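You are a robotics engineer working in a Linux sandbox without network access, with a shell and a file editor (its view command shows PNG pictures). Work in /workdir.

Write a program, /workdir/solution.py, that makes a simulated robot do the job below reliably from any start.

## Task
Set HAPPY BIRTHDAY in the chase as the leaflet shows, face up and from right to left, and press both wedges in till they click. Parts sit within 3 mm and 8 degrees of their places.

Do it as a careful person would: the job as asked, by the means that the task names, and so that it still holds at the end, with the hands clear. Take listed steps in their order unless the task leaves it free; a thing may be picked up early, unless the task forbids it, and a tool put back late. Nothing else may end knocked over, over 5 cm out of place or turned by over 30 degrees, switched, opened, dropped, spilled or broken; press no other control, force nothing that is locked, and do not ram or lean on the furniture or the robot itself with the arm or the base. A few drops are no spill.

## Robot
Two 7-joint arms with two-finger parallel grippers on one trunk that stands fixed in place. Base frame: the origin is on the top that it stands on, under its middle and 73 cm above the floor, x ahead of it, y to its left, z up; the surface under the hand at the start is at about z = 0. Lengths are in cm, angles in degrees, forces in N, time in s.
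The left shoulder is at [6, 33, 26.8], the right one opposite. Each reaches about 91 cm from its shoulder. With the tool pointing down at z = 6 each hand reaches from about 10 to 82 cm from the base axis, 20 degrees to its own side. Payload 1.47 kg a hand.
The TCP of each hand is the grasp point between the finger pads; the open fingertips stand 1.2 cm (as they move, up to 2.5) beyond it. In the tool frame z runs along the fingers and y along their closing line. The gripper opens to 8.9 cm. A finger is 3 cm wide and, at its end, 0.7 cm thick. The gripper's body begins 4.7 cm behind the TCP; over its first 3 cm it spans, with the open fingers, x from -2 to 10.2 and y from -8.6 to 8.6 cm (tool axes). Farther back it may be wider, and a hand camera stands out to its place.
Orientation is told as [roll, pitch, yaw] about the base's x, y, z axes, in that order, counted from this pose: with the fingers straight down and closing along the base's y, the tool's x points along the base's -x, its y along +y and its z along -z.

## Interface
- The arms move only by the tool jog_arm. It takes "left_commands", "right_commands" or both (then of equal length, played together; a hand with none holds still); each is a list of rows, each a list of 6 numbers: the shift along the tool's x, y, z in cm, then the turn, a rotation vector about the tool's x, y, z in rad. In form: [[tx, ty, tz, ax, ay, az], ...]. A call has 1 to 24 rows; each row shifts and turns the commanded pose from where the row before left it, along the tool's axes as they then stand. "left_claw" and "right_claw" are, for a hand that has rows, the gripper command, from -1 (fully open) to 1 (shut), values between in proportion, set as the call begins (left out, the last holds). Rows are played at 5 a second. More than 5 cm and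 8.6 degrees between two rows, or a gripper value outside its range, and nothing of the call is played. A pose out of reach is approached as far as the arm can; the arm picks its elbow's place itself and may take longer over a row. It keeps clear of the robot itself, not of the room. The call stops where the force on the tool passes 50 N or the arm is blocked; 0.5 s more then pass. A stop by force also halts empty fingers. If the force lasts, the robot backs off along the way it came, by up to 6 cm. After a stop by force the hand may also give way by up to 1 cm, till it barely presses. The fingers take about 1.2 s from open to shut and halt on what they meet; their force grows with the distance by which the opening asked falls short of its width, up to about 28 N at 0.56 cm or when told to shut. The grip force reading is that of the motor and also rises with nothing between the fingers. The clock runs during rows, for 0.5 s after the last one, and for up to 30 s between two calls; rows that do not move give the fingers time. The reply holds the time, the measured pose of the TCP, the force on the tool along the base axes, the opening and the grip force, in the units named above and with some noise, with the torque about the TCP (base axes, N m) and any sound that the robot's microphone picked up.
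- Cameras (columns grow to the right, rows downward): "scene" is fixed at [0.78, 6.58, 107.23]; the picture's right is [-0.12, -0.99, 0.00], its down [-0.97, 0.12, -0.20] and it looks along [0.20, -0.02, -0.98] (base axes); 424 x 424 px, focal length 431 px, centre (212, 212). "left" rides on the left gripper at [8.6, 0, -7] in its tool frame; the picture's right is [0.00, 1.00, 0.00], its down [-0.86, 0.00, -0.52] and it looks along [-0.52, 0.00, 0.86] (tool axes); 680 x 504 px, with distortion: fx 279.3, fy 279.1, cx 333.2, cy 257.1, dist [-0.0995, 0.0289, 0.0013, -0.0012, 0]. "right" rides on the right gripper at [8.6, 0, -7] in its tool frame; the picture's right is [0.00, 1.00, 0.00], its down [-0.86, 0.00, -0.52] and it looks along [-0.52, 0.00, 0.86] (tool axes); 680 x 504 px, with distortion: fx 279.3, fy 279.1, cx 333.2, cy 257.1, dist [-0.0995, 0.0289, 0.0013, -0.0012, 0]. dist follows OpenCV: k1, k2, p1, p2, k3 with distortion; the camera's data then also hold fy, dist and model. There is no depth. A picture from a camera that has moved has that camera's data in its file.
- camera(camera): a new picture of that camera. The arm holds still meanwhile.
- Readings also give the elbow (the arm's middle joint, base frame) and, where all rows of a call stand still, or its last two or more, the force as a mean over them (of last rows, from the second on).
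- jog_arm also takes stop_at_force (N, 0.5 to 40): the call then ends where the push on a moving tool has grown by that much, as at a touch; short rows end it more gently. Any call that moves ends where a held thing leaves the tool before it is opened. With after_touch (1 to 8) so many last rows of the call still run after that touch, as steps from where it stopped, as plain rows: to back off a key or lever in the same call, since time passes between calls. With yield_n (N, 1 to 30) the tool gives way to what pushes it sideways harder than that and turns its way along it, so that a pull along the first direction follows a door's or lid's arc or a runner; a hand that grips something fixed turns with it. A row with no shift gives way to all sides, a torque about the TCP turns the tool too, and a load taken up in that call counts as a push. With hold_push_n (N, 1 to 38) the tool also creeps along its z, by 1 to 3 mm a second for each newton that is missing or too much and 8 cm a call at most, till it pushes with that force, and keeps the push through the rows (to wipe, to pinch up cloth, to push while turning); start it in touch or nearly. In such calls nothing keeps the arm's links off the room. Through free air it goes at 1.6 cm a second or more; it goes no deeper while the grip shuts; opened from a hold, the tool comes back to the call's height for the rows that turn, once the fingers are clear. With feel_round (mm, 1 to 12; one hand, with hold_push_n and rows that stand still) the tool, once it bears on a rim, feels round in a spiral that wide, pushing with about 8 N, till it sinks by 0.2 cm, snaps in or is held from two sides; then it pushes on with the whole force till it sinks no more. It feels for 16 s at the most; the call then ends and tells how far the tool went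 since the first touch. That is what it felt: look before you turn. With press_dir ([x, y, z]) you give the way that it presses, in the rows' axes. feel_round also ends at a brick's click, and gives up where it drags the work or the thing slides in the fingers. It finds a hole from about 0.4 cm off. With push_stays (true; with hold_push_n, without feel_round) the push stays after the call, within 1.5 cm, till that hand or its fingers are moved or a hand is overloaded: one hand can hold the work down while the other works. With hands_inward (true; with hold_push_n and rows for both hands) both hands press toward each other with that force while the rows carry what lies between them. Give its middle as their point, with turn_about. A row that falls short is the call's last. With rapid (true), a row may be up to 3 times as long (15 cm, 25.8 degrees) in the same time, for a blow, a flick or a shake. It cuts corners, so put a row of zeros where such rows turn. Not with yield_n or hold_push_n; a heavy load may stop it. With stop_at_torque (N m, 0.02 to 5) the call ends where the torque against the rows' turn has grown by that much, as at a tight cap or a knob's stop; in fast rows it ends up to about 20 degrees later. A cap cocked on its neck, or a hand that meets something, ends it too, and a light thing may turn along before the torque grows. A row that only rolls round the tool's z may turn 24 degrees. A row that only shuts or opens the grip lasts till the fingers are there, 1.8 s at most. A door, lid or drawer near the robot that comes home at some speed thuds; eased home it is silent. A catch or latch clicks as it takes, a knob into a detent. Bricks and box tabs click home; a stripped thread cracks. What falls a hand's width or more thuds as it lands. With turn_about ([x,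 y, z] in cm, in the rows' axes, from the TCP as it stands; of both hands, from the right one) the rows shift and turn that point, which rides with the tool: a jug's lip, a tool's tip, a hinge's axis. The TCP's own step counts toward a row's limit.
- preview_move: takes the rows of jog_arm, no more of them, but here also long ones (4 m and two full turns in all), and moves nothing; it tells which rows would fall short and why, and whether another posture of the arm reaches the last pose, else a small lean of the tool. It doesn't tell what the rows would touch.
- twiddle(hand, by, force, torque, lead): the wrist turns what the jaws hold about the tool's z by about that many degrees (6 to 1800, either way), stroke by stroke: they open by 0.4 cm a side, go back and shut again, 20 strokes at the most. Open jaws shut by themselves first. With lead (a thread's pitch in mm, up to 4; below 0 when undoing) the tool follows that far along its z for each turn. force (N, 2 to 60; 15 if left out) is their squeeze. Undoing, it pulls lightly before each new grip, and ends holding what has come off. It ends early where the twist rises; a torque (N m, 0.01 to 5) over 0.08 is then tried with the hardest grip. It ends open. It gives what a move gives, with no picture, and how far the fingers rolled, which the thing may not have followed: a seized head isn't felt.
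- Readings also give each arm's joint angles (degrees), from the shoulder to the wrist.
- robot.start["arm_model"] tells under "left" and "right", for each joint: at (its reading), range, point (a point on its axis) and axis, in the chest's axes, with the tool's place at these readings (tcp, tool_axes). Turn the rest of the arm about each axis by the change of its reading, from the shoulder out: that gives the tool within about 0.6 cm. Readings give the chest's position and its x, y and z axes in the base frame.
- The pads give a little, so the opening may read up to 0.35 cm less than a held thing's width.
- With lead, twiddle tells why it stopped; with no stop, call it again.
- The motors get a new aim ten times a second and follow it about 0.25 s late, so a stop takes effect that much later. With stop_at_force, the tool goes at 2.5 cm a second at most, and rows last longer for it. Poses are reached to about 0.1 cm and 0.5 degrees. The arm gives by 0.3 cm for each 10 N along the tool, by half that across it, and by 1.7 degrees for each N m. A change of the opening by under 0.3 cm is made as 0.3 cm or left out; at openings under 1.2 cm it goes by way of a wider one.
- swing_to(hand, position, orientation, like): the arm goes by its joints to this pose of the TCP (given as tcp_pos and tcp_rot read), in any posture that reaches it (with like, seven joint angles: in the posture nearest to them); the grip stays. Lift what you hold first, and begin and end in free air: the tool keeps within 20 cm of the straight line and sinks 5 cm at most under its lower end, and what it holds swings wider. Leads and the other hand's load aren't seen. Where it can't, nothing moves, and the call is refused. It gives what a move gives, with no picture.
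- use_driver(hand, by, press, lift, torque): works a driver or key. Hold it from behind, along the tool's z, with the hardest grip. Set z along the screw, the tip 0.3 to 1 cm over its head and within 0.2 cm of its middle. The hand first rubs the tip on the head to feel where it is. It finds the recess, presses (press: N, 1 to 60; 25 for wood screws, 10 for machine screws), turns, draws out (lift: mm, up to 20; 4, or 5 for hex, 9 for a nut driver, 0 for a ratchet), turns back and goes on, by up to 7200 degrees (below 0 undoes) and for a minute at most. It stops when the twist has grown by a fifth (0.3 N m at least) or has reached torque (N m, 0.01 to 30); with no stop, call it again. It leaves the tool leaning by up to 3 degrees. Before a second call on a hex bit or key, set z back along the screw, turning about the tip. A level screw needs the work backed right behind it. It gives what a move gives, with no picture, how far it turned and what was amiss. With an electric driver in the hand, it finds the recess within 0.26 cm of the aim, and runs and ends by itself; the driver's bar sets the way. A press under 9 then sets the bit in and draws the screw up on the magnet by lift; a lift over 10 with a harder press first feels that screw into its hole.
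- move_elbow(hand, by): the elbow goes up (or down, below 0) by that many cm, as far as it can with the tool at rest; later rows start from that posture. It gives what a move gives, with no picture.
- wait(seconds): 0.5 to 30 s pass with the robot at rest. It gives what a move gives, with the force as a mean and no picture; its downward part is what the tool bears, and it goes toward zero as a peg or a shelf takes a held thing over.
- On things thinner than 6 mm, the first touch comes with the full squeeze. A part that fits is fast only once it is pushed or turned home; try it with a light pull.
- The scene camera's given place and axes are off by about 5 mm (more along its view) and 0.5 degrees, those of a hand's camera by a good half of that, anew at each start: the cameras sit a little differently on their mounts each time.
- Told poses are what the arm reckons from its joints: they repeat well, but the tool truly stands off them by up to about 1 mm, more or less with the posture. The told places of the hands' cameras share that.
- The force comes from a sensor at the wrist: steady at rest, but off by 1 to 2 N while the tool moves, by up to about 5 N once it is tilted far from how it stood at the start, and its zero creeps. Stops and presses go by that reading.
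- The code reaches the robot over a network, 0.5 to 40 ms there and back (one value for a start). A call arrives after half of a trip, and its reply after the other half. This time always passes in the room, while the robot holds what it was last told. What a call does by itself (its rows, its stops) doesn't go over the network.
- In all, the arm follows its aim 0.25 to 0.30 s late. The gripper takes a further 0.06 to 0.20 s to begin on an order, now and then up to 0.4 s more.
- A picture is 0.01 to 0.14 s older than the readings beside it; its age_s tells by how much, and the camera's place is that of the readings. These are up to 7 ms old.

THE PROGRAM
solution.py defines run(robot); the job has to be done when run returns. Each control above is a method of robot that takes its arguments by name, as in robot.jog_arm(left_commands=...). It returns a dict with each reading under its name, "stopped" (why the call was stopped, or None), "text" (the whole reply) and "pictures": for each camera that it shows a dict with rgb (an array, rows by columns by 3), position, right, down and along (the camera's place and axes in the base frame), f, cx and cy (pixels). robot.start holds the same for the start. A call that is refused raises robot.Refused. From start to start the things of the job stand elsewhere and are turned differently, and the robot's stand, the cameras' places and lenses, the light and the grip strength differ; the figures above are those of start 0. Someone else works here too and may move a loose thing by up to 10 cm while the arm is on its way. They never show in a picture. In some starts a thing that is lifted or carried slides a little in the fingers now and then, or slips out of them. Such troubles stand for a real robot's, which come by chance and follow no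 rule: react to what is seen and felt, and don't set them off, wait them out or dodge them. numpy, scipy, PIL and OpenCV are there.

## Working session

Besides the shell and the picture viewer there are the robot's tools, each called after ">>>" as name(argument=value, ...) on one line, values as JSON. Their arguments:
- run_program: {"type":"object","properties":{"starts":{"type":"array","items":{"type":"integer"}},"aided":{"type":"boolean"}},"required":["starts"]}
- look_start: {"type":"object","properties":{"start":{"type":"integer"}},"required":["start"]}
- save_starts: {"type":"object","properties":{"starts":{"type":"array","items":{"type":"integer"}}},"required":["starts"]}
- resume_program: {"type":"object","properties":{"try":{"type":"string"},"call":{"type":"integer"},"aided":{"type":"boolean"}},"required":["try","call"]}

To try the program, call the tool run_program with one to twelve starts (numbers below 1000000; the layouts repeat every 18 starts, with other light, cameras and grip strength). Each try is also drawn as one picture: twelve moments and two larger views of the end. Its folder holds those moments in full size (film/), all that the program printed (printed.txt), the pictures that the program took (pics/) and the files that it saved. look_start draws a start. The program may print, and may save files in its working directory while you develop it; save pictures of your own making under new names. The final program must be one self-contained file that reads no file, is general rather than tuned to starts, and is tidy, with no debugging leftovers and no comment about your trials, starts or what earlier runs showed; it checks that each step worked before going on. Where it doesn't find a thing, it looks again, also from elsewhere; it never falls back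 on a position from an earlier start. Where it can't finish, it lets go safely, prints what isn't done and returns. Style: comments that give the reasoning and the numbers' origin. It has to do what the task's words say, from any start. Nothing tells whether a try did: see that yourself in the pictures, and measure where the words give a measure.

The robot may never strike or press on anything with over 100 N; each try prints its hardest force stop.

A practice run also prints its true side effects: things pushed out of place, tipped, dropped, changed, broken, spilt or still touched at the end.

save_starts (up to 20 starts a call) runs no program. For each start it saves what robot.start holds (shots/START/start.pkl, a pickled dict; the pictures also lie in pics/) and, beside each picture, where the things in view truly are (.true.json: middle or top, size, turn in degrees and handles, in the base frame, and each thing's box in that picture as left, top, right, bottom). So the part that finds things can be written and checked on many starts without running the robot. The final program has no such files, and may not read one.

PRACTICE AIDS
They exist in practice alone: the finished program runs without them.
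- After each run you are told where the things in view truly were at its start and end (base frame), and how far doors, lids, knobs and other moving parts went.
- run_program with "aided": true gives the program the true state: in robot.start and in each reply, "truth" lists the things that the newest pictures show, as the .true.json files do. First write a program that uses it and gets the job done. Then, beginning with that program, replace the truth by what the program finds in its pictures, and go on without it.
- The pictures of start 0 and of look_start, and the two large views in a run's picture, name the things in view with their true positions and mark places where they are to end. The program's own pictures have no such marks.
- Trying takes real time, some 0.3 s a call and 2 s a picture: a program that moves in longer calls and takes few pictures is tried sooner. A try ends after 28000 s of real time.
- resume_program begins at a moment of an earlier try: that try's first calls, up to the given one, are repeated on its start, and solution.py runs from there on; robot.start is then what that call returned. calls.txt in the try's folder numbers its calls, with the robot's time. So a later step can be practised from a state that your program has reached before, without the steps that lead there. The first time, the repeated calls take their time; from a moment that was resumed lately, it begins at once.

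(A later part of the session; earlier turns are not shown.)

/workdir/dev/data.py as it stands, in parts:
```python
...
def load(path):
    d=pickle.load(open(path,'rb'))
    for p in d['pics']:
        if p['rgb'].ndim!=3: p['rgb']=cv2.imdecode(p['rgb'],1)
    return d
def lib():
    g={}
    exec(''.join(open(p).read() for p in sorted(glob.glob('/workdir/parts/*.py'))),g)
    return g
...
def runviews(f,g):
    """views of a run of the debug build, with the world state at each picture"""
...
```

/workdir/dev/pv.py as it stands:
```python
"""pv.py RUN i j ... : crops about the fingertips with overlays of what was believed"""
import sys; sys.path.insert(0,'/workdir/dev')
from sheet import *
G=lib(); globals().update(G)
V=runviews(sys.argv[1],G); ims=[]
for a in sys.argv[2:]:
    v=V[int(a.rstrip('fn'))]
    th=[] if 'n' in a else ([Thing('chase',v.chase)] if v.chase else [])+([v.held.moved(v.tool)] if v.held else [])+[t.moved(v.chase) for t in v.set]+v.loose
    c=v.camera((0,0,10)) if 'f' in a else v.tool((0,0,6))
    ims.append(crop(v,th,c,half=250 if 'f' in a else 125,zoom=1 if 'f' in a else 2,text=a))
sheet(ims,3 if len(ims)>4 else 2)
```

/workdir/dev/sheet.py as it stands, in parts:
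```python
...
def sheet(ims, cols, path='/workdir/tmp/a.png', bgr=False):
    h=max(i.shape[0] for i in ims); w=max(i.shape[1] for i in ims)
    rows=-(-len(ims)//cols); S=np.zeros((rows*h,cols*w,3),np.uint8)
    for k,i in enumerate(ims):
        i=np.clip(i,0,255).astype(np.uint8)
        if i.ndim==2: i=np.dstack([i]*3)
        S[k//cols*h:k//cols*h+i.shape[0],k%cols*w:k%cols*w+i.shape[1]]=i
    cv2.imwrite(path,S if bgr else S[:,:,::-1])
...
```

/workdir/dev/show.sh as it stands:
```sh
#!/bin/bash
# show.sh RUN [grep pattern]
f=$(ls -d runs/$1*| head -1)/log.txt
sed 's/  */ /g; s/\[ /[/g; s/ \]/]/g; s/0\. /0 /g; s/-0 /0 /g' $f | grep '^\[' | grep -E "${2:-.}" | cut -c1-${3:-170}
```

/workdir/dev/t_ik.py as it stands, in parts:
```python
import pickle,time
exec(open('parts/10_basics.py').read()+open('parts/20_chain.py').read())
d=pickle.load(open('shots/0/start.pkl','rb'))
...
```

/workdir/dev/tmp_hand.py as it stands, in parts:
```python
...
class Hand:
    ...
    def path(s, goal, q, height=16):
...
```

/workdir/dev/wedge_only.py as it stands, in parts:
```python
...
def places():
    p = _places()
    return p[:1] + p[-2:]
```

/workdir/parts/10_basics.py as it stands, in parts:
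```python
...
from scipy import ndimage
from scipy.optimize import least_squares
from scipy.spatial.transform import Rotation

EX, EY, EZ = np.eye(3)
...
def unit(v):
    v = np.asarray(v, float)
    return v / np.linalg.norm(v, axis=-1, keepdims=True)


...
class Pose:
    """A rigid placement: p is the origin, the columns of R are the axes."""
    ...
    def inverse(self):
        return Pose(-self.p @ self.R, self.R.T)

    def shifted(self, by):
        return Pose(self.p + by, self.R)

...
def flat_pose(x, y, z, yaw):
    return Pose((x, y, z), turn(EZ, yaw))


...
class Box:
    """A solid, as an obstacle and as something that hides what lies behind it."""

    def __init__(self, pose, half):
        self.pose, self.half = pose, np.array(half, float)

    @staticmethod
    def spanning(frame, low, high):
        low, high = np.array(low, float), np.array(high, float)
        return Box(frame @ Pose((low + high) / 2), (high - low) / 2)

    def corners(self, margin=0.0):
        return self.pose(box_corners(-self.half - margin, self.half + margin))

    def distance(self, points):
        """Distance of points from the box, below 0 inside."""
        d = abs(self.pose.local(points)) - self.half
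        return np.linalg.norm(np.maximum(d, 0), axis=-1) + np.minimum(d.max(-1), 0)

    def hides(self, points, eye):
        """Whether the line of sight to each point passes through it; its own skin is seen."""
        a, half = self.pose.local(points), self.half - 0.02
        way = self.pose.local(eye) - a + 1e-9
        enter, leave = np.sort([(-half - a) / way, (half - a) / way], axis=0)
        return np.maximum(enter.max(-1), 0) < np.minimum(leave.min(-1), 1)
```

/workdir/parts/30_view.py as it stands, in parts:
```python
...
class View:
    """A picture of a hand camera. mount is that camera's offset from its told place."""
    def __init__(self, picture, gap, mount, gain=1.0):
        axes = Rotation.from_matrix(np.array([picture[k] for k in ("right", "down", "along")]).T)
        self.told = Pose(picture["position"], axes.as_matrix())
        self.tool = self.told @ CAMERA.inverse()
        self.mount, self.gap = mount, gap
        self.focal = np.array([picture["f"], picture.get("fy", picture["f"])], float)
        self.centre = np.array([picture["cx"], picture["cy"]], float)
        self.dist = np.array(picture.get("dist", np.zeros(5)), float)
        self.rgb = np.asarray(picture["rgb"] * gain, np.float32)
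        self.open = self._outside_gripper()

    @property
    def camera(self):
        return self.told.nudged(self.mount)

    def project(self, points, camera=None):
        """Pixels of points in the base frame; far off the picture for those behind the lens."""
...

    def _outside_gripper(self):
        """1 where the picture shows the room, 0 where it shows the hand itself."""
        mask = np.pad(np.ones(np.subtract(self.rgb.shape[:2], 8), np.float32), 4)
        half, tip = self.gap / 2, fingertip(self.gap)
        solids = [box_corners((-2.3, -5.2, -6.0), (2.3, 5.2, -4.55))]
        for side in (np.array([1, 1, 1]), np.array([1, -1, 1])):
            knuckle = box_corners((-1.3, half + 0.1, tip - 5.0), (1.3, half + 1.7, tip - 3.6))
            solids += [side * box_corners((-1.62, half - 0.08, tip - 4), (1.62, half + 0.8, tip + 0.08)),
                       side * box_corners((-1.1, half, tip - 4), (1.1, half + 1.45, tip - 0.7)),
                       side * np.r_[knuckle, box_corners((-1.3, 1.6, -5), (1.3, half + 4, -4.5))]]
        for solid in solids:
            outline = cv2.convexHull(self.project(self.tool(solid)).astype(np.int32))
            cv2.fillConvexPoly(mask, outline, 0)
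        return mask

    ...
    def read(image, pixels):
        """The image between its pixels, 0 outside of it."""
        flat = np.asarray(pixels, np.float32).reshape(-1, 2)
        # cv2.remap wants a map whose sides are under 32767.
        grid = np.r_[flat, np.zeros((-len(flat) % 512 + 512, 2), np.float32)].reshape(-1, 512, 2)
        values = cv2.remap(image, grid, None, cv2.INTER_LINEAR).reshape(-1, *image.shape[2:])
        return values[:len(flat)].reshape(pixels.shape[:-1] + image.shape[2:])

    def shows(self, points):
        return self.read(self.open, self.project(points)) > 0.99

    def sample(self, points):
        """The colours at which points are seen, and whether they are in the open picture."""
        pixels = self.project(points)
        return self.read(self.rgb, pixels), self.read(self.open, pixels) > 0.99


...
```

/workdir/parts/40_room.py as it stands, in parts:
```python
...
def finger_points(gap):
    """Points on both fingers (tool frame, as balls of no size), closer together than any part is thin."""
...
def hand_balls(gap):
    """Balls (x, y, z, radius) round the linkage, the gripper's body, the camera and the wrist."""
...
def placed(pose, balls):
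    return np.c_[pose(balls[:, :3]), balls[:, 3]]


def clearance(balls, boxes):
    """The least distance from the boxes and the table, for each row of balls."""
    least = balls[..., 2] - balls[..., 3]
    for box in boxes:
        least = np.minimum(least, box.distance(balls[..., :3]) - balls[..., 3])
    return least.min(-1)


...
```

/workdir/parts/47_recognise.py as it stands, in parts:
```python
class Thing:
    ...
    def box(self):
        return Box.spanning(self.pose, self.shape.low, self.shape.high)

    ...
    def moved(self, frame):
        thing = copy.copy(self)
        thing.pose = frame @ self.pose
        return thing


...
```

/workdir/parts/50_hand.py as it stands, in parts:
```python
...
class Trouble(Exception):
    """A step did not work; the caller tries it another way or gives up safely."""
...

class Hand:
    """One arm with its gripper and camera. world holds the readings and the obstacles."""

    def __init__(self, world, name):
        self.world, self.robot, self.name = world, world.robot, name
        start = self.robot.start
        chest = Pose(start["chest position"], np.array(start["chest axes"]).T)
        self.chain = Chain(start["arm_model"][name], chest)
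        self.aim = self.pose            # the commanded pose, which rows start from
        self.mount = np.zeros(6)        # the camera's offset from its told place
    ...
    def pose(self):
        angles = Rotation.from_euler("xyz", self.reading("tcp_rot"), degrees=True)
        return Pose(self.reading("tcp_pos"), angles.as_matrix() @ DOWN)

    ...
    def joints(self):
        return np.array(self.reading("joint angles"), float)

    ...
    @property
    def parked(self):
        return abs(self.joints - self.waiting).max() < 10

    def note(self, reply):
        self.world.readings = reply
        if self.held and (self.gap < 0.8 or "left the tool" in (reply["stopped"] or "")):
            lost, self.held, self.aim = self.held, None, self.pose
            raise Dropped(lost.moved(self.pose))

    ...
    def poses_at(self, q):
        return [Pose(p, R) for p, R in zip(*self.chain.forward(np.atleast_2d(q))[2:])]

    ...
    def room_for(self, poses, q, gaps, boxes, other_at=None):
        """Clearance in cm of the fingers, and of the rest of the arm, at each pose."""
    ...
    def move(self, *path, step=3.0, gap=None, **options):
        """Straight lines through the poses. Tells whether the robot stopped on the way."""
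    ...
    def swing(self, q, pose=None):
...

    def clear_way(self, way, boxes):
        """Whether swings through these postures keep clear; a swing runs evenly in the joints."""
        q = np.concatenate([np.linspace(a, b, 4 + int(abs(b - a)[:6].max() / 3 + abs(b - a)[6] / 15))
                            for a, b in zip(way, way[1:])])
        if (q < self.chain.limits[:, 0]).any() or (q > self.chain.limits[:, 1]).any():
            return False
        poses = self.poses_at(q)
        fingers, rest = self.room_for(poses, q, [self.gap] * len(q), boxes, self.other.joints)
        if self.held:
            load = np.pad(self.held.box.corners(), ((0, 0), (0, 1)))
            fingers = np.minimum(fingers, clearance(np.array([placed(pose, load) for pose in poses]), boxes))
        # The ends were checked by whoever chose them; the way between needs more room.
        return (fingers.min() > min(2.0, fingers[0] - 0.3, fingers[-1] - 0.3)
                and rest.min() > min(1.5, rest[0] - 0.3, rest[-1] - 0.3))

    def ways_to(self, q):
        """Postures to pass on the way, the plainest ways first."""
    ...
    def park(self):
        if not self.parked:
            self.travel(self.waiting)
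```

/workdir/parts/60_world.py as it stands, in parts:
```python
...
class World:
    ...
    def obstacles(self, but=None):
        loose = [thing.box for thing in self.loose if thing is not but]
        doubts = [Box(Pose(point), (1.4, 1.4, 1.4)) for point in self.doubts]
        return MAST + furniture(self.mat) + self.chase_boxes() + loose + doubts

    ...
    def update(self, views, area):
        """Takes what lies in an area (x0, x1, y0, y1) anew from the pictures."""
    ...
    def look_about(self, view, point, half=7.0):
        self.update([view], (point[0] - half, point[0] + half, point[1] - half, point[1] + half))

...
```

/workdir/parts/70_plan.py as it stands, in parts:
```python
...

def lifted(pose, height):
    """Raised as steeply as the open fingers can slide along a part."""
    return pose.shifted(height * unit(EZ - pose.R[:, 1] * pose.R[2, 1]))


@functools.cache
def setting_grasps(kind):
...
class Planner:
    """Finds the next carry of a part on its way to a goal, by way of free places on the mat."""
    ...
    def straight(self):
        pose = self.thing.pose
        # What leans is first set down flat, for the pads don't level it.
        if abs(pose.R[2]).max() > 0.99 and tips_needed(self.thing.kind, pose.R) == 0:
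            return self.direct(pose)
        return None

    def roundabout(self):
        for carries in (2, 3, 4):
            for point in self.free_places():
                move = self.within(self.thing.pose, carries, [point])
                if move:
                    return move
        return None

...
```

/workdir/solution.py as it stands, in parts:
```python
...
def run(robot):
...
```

```bash
cd /workdir && cat > dev/replay.py <<'E'
"""world_at(run, i): a World as it was when picture i was taken (no robot)"""
import sys; sys.path.insert(0,'/workdir/dev')
from sheet import *
G=lib(); globals().update(G); G['log']=print
np.set_printoptions(precision=2,suppress=True,linewidth=200)
class Fake: pass
def world_at(run,i,V=None):
    V=V or runviews(run,G); v=V[i]; n=int(run.split('start')[1])%18
    r=Fake(); r.start=dict(pickle.load(open(f'/workdir/shots/{n}/start.pkl','rb'))); w=World(r)
    for h in w.hands: r.start[h.name+'_joint angles']=h.waiting
    w.readings=r.start; w.mat,w.chase,w.loose,w.set,w.doubts=v.mat,v.chase,list(v.loose),list(v.set),list(v.doubts)
    return w,V
E
cat > tmp/z.py <<'E'
import sys; sys.path.insert(0,'/workdir/dev')
from replay import *
w,V=world_at('019_start16',75); v=V[75]; h=v.held.moved(v.tool); print(h.centre)
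w.hands[0].held=v.held
w.look_about(v,h.centre*(1,1,0)); print([(t.kind,t.centre,t.score) for t in w.loose],w.doubts)
E
python3 tmp/z.py
```

```text
[37.63  0.05  6.8 ]
[('wedge', array([36.13, 19.55,  1.6 ]), 0.0), ('wedge', array([32.25,  8.28,  1.6 ]), 0.0)] [array([37.43, -0.55,  2.  ])]
```

```bash
cd /workdir && python3 dev/pv.py 019_start16 75fn 36fn 45fn 59fn
```

```text
(no output)
```

View /workdir/tmp/a.png

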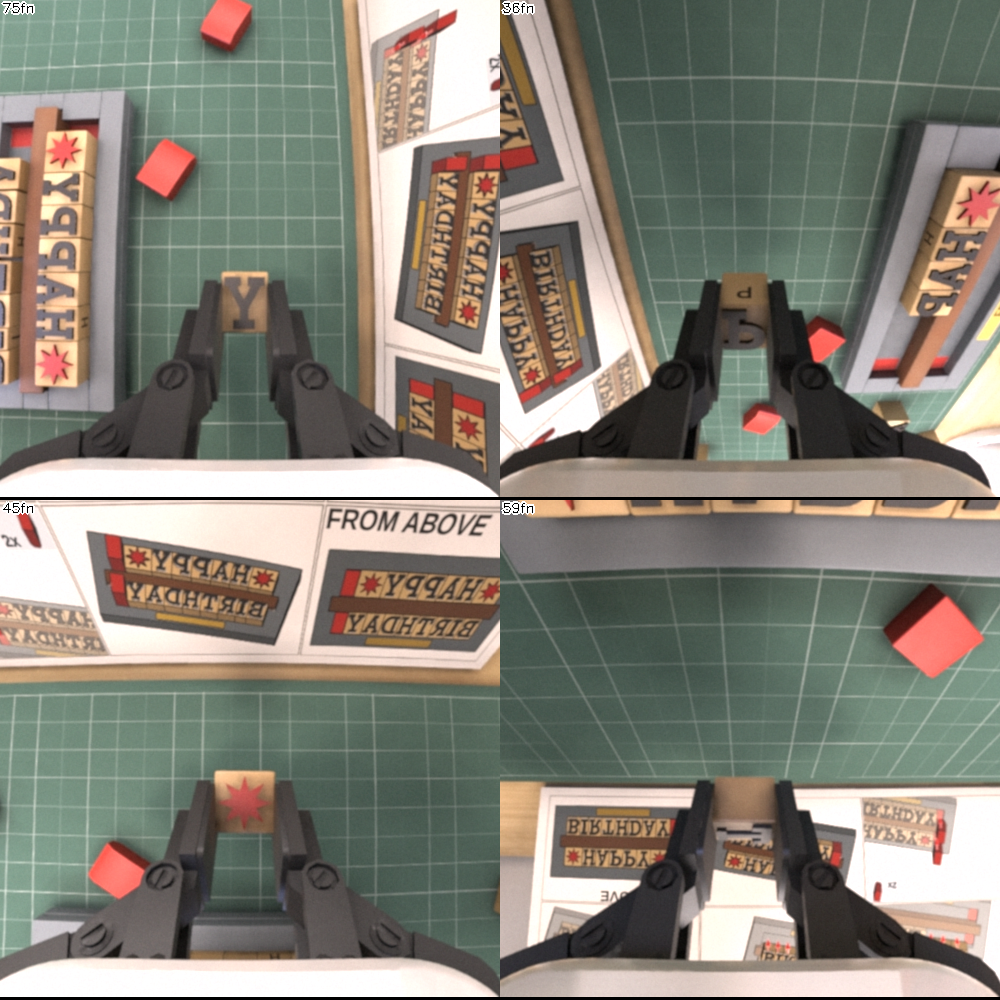

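```bash
cd /workdir && dev/show.sh 019_start16 'pick|TROUBLE|put' 120 | sed -n '8,30p'; cat > tmp/z.py <<'E'
import sys,time; sys.path.insert(0,'/workdir/dev')
from replay import *
V=None
for i,kind,slot in ((43,'star',7),(57,'T',11),(62,'A',14)):
    w,V=world_at('019_start16',i,V); 
    if i!=43 or 1: w.set=places()[:slot]
    things=[t for t in w.loose if t.kind==kind]; print(kind,[t.centre for t in things])
    for k in range(4):
        t0=time.time(); ms=[(lambda p:p.straight() or p.roundabout())(Planner(w,t,w.chase@places()[slot].pose)) for t in things]; m=min([m for m in ms if m],key=lambda m:m.cost)
        h=m.hand; tool=m.start@m.grasp.tool
        boxes = w.obstacles() + [Box.spanning(Pose(), (-20, -99, 0), (99, 99, MAT_TOP + 2.6))]
        t1=time.time()
        n=next((n for n,way in enumerate(h.ways_to(m.q_start)) if h.clear_way([h.joints,*way,m.q_start],boxes)),None)
        print(' ',h.name,round(m.cost,1),m.final,'z',tool.R[:,2],'x',tool.R[:,0],m.q_start.round(),'way',n,h.room_for(h.poses_at(m.q_start),m.q_start[None],[4],boxes),round(t1-t0,1),round(time.time()-t1,1))
        w.barred.append((h,tool))
print(h.chain.limits, h.waiting, h.other.waiting)
E
python3 tmp/z.py
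```

```text
[154 p37 246s] put [-0.04 0.03 0.08 0.3 0.1 0.09]
[159 p38 255s] pick P right True 0.78 [-0.04 -0.04 0 0 0 0.32] [37.73 -0.01 1.97] True 0.0
[178 p41 283s] pick Y right True 0.85 [0.01 -0.12 0 0 0 -0.52] [23.34 19.19 1.97] True 0.4
[197 p44 311s] pick star right True 0.85 [-0.01 -0.01 0 0 0 -0.53] [16.49 26.37 1.97] True 1.8
[207 p44 322s] TROUBLE the right arm has no way there
[217 p44 329s] TROUBLE the right arm has no way there
[220 p45 336s] pick star right True 0.87 [0.02 -0.01 0 0 0 0.01] [16.47 26.37 1.97] False 1.2
[229 p46 353s] put [-0.07 -0.02 0.03 0.01 -0.21 -0.04]
[234 p47 363s] pick star right True 0.8 [-0.02 0.05 0 0 0 -0.08] [37.71 0.03 1.97] True 0.3
[253 p50 391s] pick B right True 0.84 [0.01 -0.1 0 0 0 -0.8] [43.49 27.87 1.97] True 0.0
[272 p53 419s] pick I right True 0.79 [0.1 0.1 0 0 0 -0.74] [30.01 -18.82 1.97] True 0.0
[292 p56 450s] pick R left True 0.79 [-0.12 -0.07 0 0 0 0.5] [18.85 -23.32 1.97] True 0.8
[309 p58 485s] TROUBLE the right arm finds no clear way
[309 p58 485s] TROUBLE the right arm finds no clear way
[316 p59 505s] pick T right True 0.76 [-0.06 -0.01 0 0 0 -0.64] [7.86 -20.23 1.07] False 3.5
[325 p60 518s] put [-0.05 0.01 0.04 -0.09 0.23 -0.24]
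[330 p61 523s] pick T right True 0.77 [-0.15 0.04 0 0 0 0.47] [37.6 0.05 1.97] True 0.0
[347 p63 549s] TROUBLE the left arm finds no clear way
[347 p63 549s] TROUBLE the left arm finds no clear way
[350 p64 566s] pick H left True 0.83 [0.02 0.02 0 0 0 0.13] [26.58 -32.66 1.97] False 1.8
[358 p65 578s] put [0.06 0.06 0 -0.1 -0.02 -0.04]
[363 p66 583s] pick H left True 0.81 [0.11 0.01 0 0 0 -0.02] [37.75 0.05 1.97] True 0.0
[382 p69 614s] pick D left True 0.76 [0.02 0.05 0 0 0 -0.72] [27.79 -28.01 1.97] True 0.6
star [array([16.47, 26.38,  1.98])]
  right 1.8 True z [ 0. -0. -1.] x [ 0.44 -0.9   0.  ] [ 60.  36.  25.  93. -18.  55. 154.] way 0 (array([3.55]), array([0.19])) 0.6 0.0
  right 3.4 True z [ 0. -0. -1.] x [0.9  0.44 0.  ] [ 60.  37.  25.  92. -18.  55.  64.] way 0 (array([3.55]), array([-0.16])) 0.6 0.0
  right 3.4 True z [ 0. -0. -1.] x [-0.9  -0.44 -0.  ] [  60.   37.   25.   92.  -18.   55. -116.] way 0 (array([3.55]), array([-0.16])) 0.6 0.0
  right 1.2 False z [-0.51 -0.25 -0.82] x [-0.73 -0.36  0.57] [  69.   66.    0.   39.   23.  101. -138.] way 0 (array([2.99]), array([1.54])) 5.3 0.0
T [array([  7.85, -20.3 ,   1.08])]
  right 2.3 False z [ 0.54 -0.2  -0.82] x [ 0.77 -0.28  0.57] [123. -34.   0. 174. -21.  70. 156.] way None (array([2.07]), array([1.26])) 3.6 3.7
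  right 2.3 False z [ 0.54 -0.2  -0.82] x [-0.77  0.28 -0.57] [123. -34.   0. 174. -21.  70. -24.] way None (array([2.07]), array([1.26])) 3.8 3.4
  right 3.5 False z [-0.12 -0.32 -0.94] x [ 0.33  0.88 -0.34] [ 36. -55.  50. 173.  37.  78. -24.] way 0 (array([1.85]), array([3.96])) 3.9 0.0
  right 3.5 False z [ 0.66 -0.25 -0.71] x [ 0.66 -0.25  0.71] [128. -18.   0. 168. -23.  72. 164.] way None (array([1.81]), array([2.01])) 4.1 3.7
A [array([11.15, 12.84,  1.07])]
  right 2.0 True z [ 0. -0. -1.] x [-0.16  0.99 -0.  ] [ 35.  18.  50. 127. -21.  43.  -0.] way 0 (array([2.65]), array([0.49])) 0.1 0.0
  left 1.2 False z [-0.57 -0.09 -0.82] x [-0.81 -0.13  0.57] [  44.  -20.    0.  165.   32.   61. -149.] way 0 (array([2.07]), array([5.26])) 3.9 0.0
  right 1.2 False z [-0.57 -0.09 -0.82] x [-0.81 -0.13  0.57] [  68.   24.    0.  112.   32.   67. -140.] way 0 (array([2.07]), array([2.45])) 4.1 0.0
  left 1.7 False z [-0.05  0.34 -0.94] x [ 0.15 -0.93 -0.34] [ 77. -18.   0. 161.  -2.  58.  -3.] way 0 (array([1.85]), array([1.51])) 4.4 0.0
[[-175.  175.]
 [-116.  118.]
 [-175.  175.]
 [  -3.  181.]
 [-175.  175.]
 [ -95.  178.]
 [-175.  175.]] [ 13.91 -55.86   0.   121.76  -4.74  94.64  12.71] [ 13.9  -55.87   0.   121.77  -4.73  94.63  12.71]
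```

```bash
cd /workdir && cat > tmp/z.py <<'E'
import sys,time; sys.path.insert(0,'/workdir/dev')
from replay import *
ims=[]
for run in ('019_start3','019_start16','017_start0'):
  V=runviews(run,G); loose=V[22].loose
  for t in loose:
    if t.kind not in ('star','H','I'): continue
    if run!='019_start3' and t.kind=='H': continue
    row=[]
    for k in range(4):
        P=t.pose@flat_pose(0,0,0,90*k); n=-P.R[:,1]; half=(t.shape.high[1] if k%2==0 else t.shape.high[0])
        c=P((0,-half,1.07))
        cands=[v for v in V if any(u.kind==t.kind and np.linalg.norm(u.centre-t.centre)<.7 for u in v.loose+V[22].loose*(V.index(v)<22)) and v.shows(c)]
        v=max(cands,key=lambda v:(v.camera.p-c)@n/np.linalg.norm(v.camera.p-c)**2)
        xs=np.arange(-1.6,1.6,.03); zs=np.arange(2.6,-.3,-.03)
        pts=P(np.stack(np.broadcast_arrays(xs[None,:],-half,zs[:,None]),-1))
        im=np.ascontiguousarray(v.sample(pts)[0]); cv2.putText(im,t.kind+str(k),(2,12),0,.45,(255,255,255),1); row.append(im)
    ims.append(np.hstack(row))
sheet(ims,3)
E
python3 tmp/z.py; python3 - <<'E'
import cv2,pickle
d=pickle.load(open('/workdir/runs/019_start16/pics.pkl','rb'))
im=cv2.imdecode(d['pics'][45]['rgb'],1)[:200,:,::-1]; a=cv2.imread('/workdir/tmp/a.png')
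im=cv2.resize(im,None,fx=a.shape[1]/im.shape[1],fy=a.shape[1]/im.shape[1],interpolation=cv2.INTER_CUBIC)
import numpy as np; cv2.imwrite('/workdir/tmp/a.png',np.vstack([a,im]))
E
```

```text
(no output)
```

View /workdir/tmp/a.png

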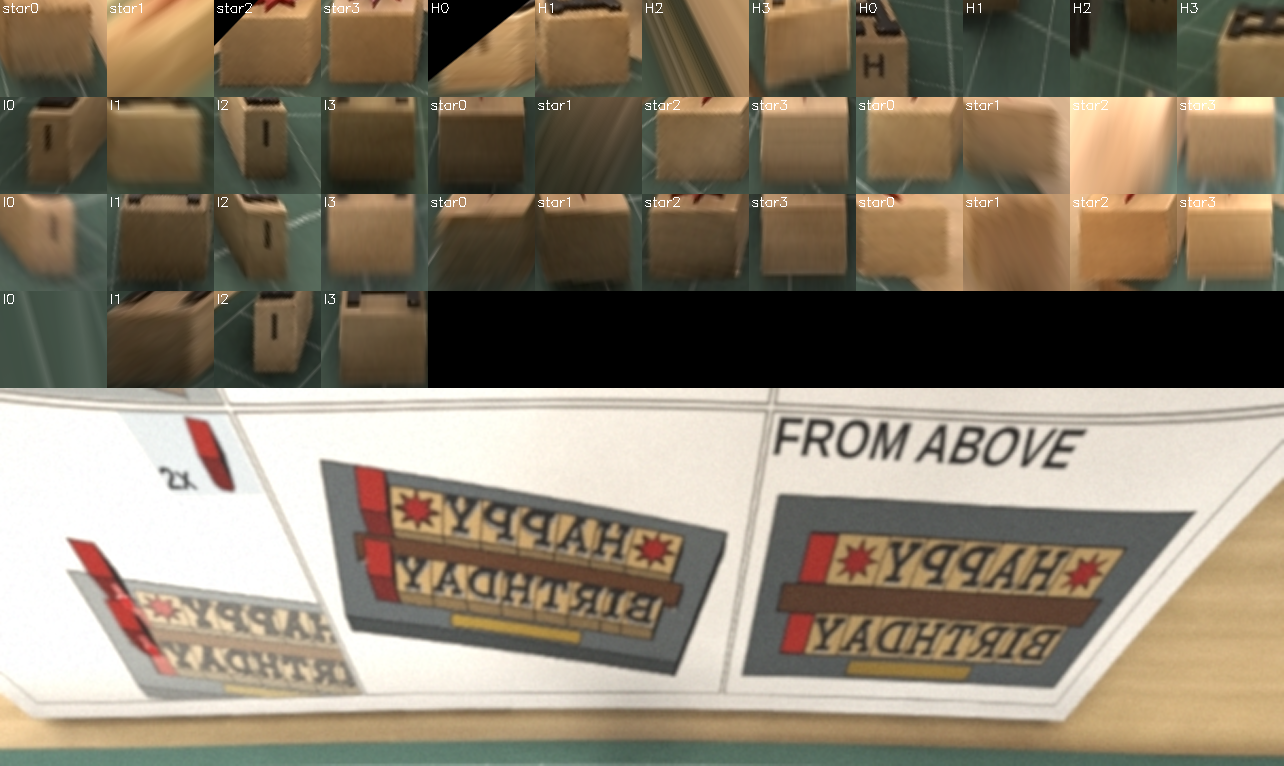

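```bash
cd /workdir && python3 - <<'E'
def sub(p,a,b,cnt=1):
    s=open(p).read(); assert s.count(a)>=1,(p,a); open(p,'w').write(s.replace(a,b,cnt))
def between(p,a,b,new):
    s=open(p).read(); i=s.index(a); j=s.index(b,i) if b else len(s); open(p,'w').write(s[:i]+new+s[j:])

sub('parts/10_basics.py',"from scipy.optimize import least_squares\n","from scipy.optimize import least_squares\nfrom scipy.sparse.csgraph import dijkstra\n")

# ---- View.cover
p='parts/30_view.py'
sub(p,"        self.open = self._outside_gripper()\n","""        # 1 where the picture shows the room, 0 where it shows the hand itself.
        self.open = np.pad(np.ones(np.subtract(self.rgb.shape[:2], 8), np.float32), 4)
        self._cover_gripper()
""")
between(p,"    def _outside_gripper","        half, tip = self.gap",'''    def paint(self, image, corners, value):
        """Fills the outline of a convex solid."""
        cv2.fillConvexPoly(image, cv2.convexHull(self.project(corners).astype(np.int32)), value)

    def _cover_gripper(self):
''')
between(p,"            outline = cv2.convexHull(self.project(self.tool(solid))","    @staticmethod","            self.paint(self.open, self.tool(solid), 0)\n\n")

# ---- Hand
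p='parts/50_hand.py'
sub(p,"""        self.world.readings = reply
        if self.held and""","""        self.world.readings = reply
        self.world.clicks += any(word in reply.get("heard", "") for word in ("snap", "click"))
        if self.held and""")
between(p,"    def clear_way","    def park",'''    def room_at(self, q, boxes):
        """For rows of joint angles: the clearance of the fingers with their load, that of the rest
        of the arm, and the hand's height over all that may lie about unseen."""
        poses = self.poses_at(q)
        fingers, rest = self.room_for(poses, q, [self.gap] * len(q), boxes, self.other.joints)
        balls = np.r_[finger_points(self.gap), hand_balls(self.gap)]
        if self.held:
            load = np.pad(self.held.box.corners(), ((0, 0), (0, 1)))
            fingers = np.minimum(fingers, clearance(np.array([placed(pose, load) for pose in poses]), boxes))
            balls = np.r_[balls, load]
        height = clearance(np.array([placed(pose, balls) for pose in poses]), ()) - (MAT_TOP + ROW_DEPTH)
        return np.c_[fingers, rest, height]

    def clear_swing(self, a, b, boxes):
        """Whether a swing between two postures keeps clear; it runs evenly in the joints."""
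        room = self.room_at(np.linspace(a, b, 4 + int(abs(b - a)[:6].max() / 3 + abs(b - a)[6] / 15)), boxes)
        # The ends were checked by whoever chose them; the way between needs more room.
        return (room.min(0) > np.min([ROOMY, room[0] - 0.3, room[-1] - 0.3], 0)).all()

    def stations(self, q, boxes):
        """Roomy postures that a way to q may pass: beside both ends, and between them."""
        ends, up = np.array([self.joints, q]), -np.eye(7)[1]        # the second joint lifts the hand
        shifts = [(0, 0, 5), (0, 0, 12), (7, 0, 4), (13, 0, 9), (-6, 0, 6), (3, 8, 5), (3, -8, 5)]
        beside = self.chain.inverse([pose.shifted(shift) for pose in self.poses_at(ends) for shift in shifts],
                                    seed=np.repeat(ends, len(shifts), 0))[0]
        chance = np.random.default_rng(0)
        astray = (ends.sum(0) + self.waiting) / 3 + np.linspace(5, 45, 30)[:, None] * chance.normal(size=(30, 7))
        between = [ends.mean(0) + lift * up for lift in (5, 10, 18)]
        found = np.r_[between, beside, ends + 14 * up, [self.waiting], astray]
        found = found[((found > self.chain.limits[:, 0] + 2) & (found < self.chain.limits[:, 1] - 2)).all(1)]
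        return found[(self.room_at(found, boxes) > ROOMY).all(1)]

    def way_to(self, q):
        """The postures to pass on the shortest clear way, or None. Swings are checked only as needed."""
        boxes = self.world.obstacles()
        if self.clear_swing(self.joints, q, boxes):
            return []
        nodes = np.r_[[self.joints, q], self.stations(q, boxes)]
        # Each swing counts as 30 degrees more, so that few of them are made.
        length = (abs(nodes[:, None] - nodes) * (1, 1, 1, 1, 1, 1, 0.3)).max(2) + 30
        clear = functools.cache(lambda a, b: self.clear_swing(nodes[a], nodes[b], boxes))
        for _ in range(150):
            before, way = dijkstra(length, indices=0, return_predecessors=True)[1], [1]
            if before[1] < 0:
                break
            while way[0]:
                way.insert(0, before[way[0]])
            blocked = next((leg for leg in zip(way, way[1:]) if not clear(*leg)), None)
            if blocked is None:
                return nodes[way[1:-1]]
            length[blocked] = 0
        return None

    def travel(self, q, pose=None):
        """Through free air to the posture q; the other arm gets out of the way first."""
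        if pose is not None:
            self.other.park()
        # After a step that was broken off, the fingers may still be down among the parts.
        if self.room_at(self.joints[None], self.world.obstacles())[0, [0, 2]].min() < 0.5:
            self.move(lifted(self.pose, 3.0), step=1.0)
        for _ in range(3):
            way = self.way_to(q)
            if way is None:
                break
            for via in way:
                self.swing(via)
                if abs(self.joints - via).max() > 20:       # the robot chose a posture of its own
                    break
            else:
                return self.swing(q, pose)
        raise Trouble(f"the {self.name} arm finds no clear way")

''')
sub(p,'''class Hand:
''','''ROOMY = (2.0, 1.5, 1.5)         # the clearances (see room_at) that a swing has to keep


def lifted(pose, height):
    """Raised as steeply as the open fingers can slide along a part."""
    return pose.shifted(height * unit(EZ - pose.R[:, 1] * pose.R[2, 1]))


class Hand:
''')
between('parts/70_plan.py',"def lifted(","@functools.cache","")
E
grep -n "def find_outline" -A26 parts/47_recognise.py | head -5
```

```text
143:def find_outline(views, point, kinds, mat, others):
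144-    """The part within 2 cm of a point, however it lies, by its edges in views from several sides."""
145-    maps = [edge_maps(view) for view in views]
146-    shifts = plane_grid(*[np.arange(-2, 2.1, 0.25)] * 2).reshape(-1, 3)
147-    guesses = []
```

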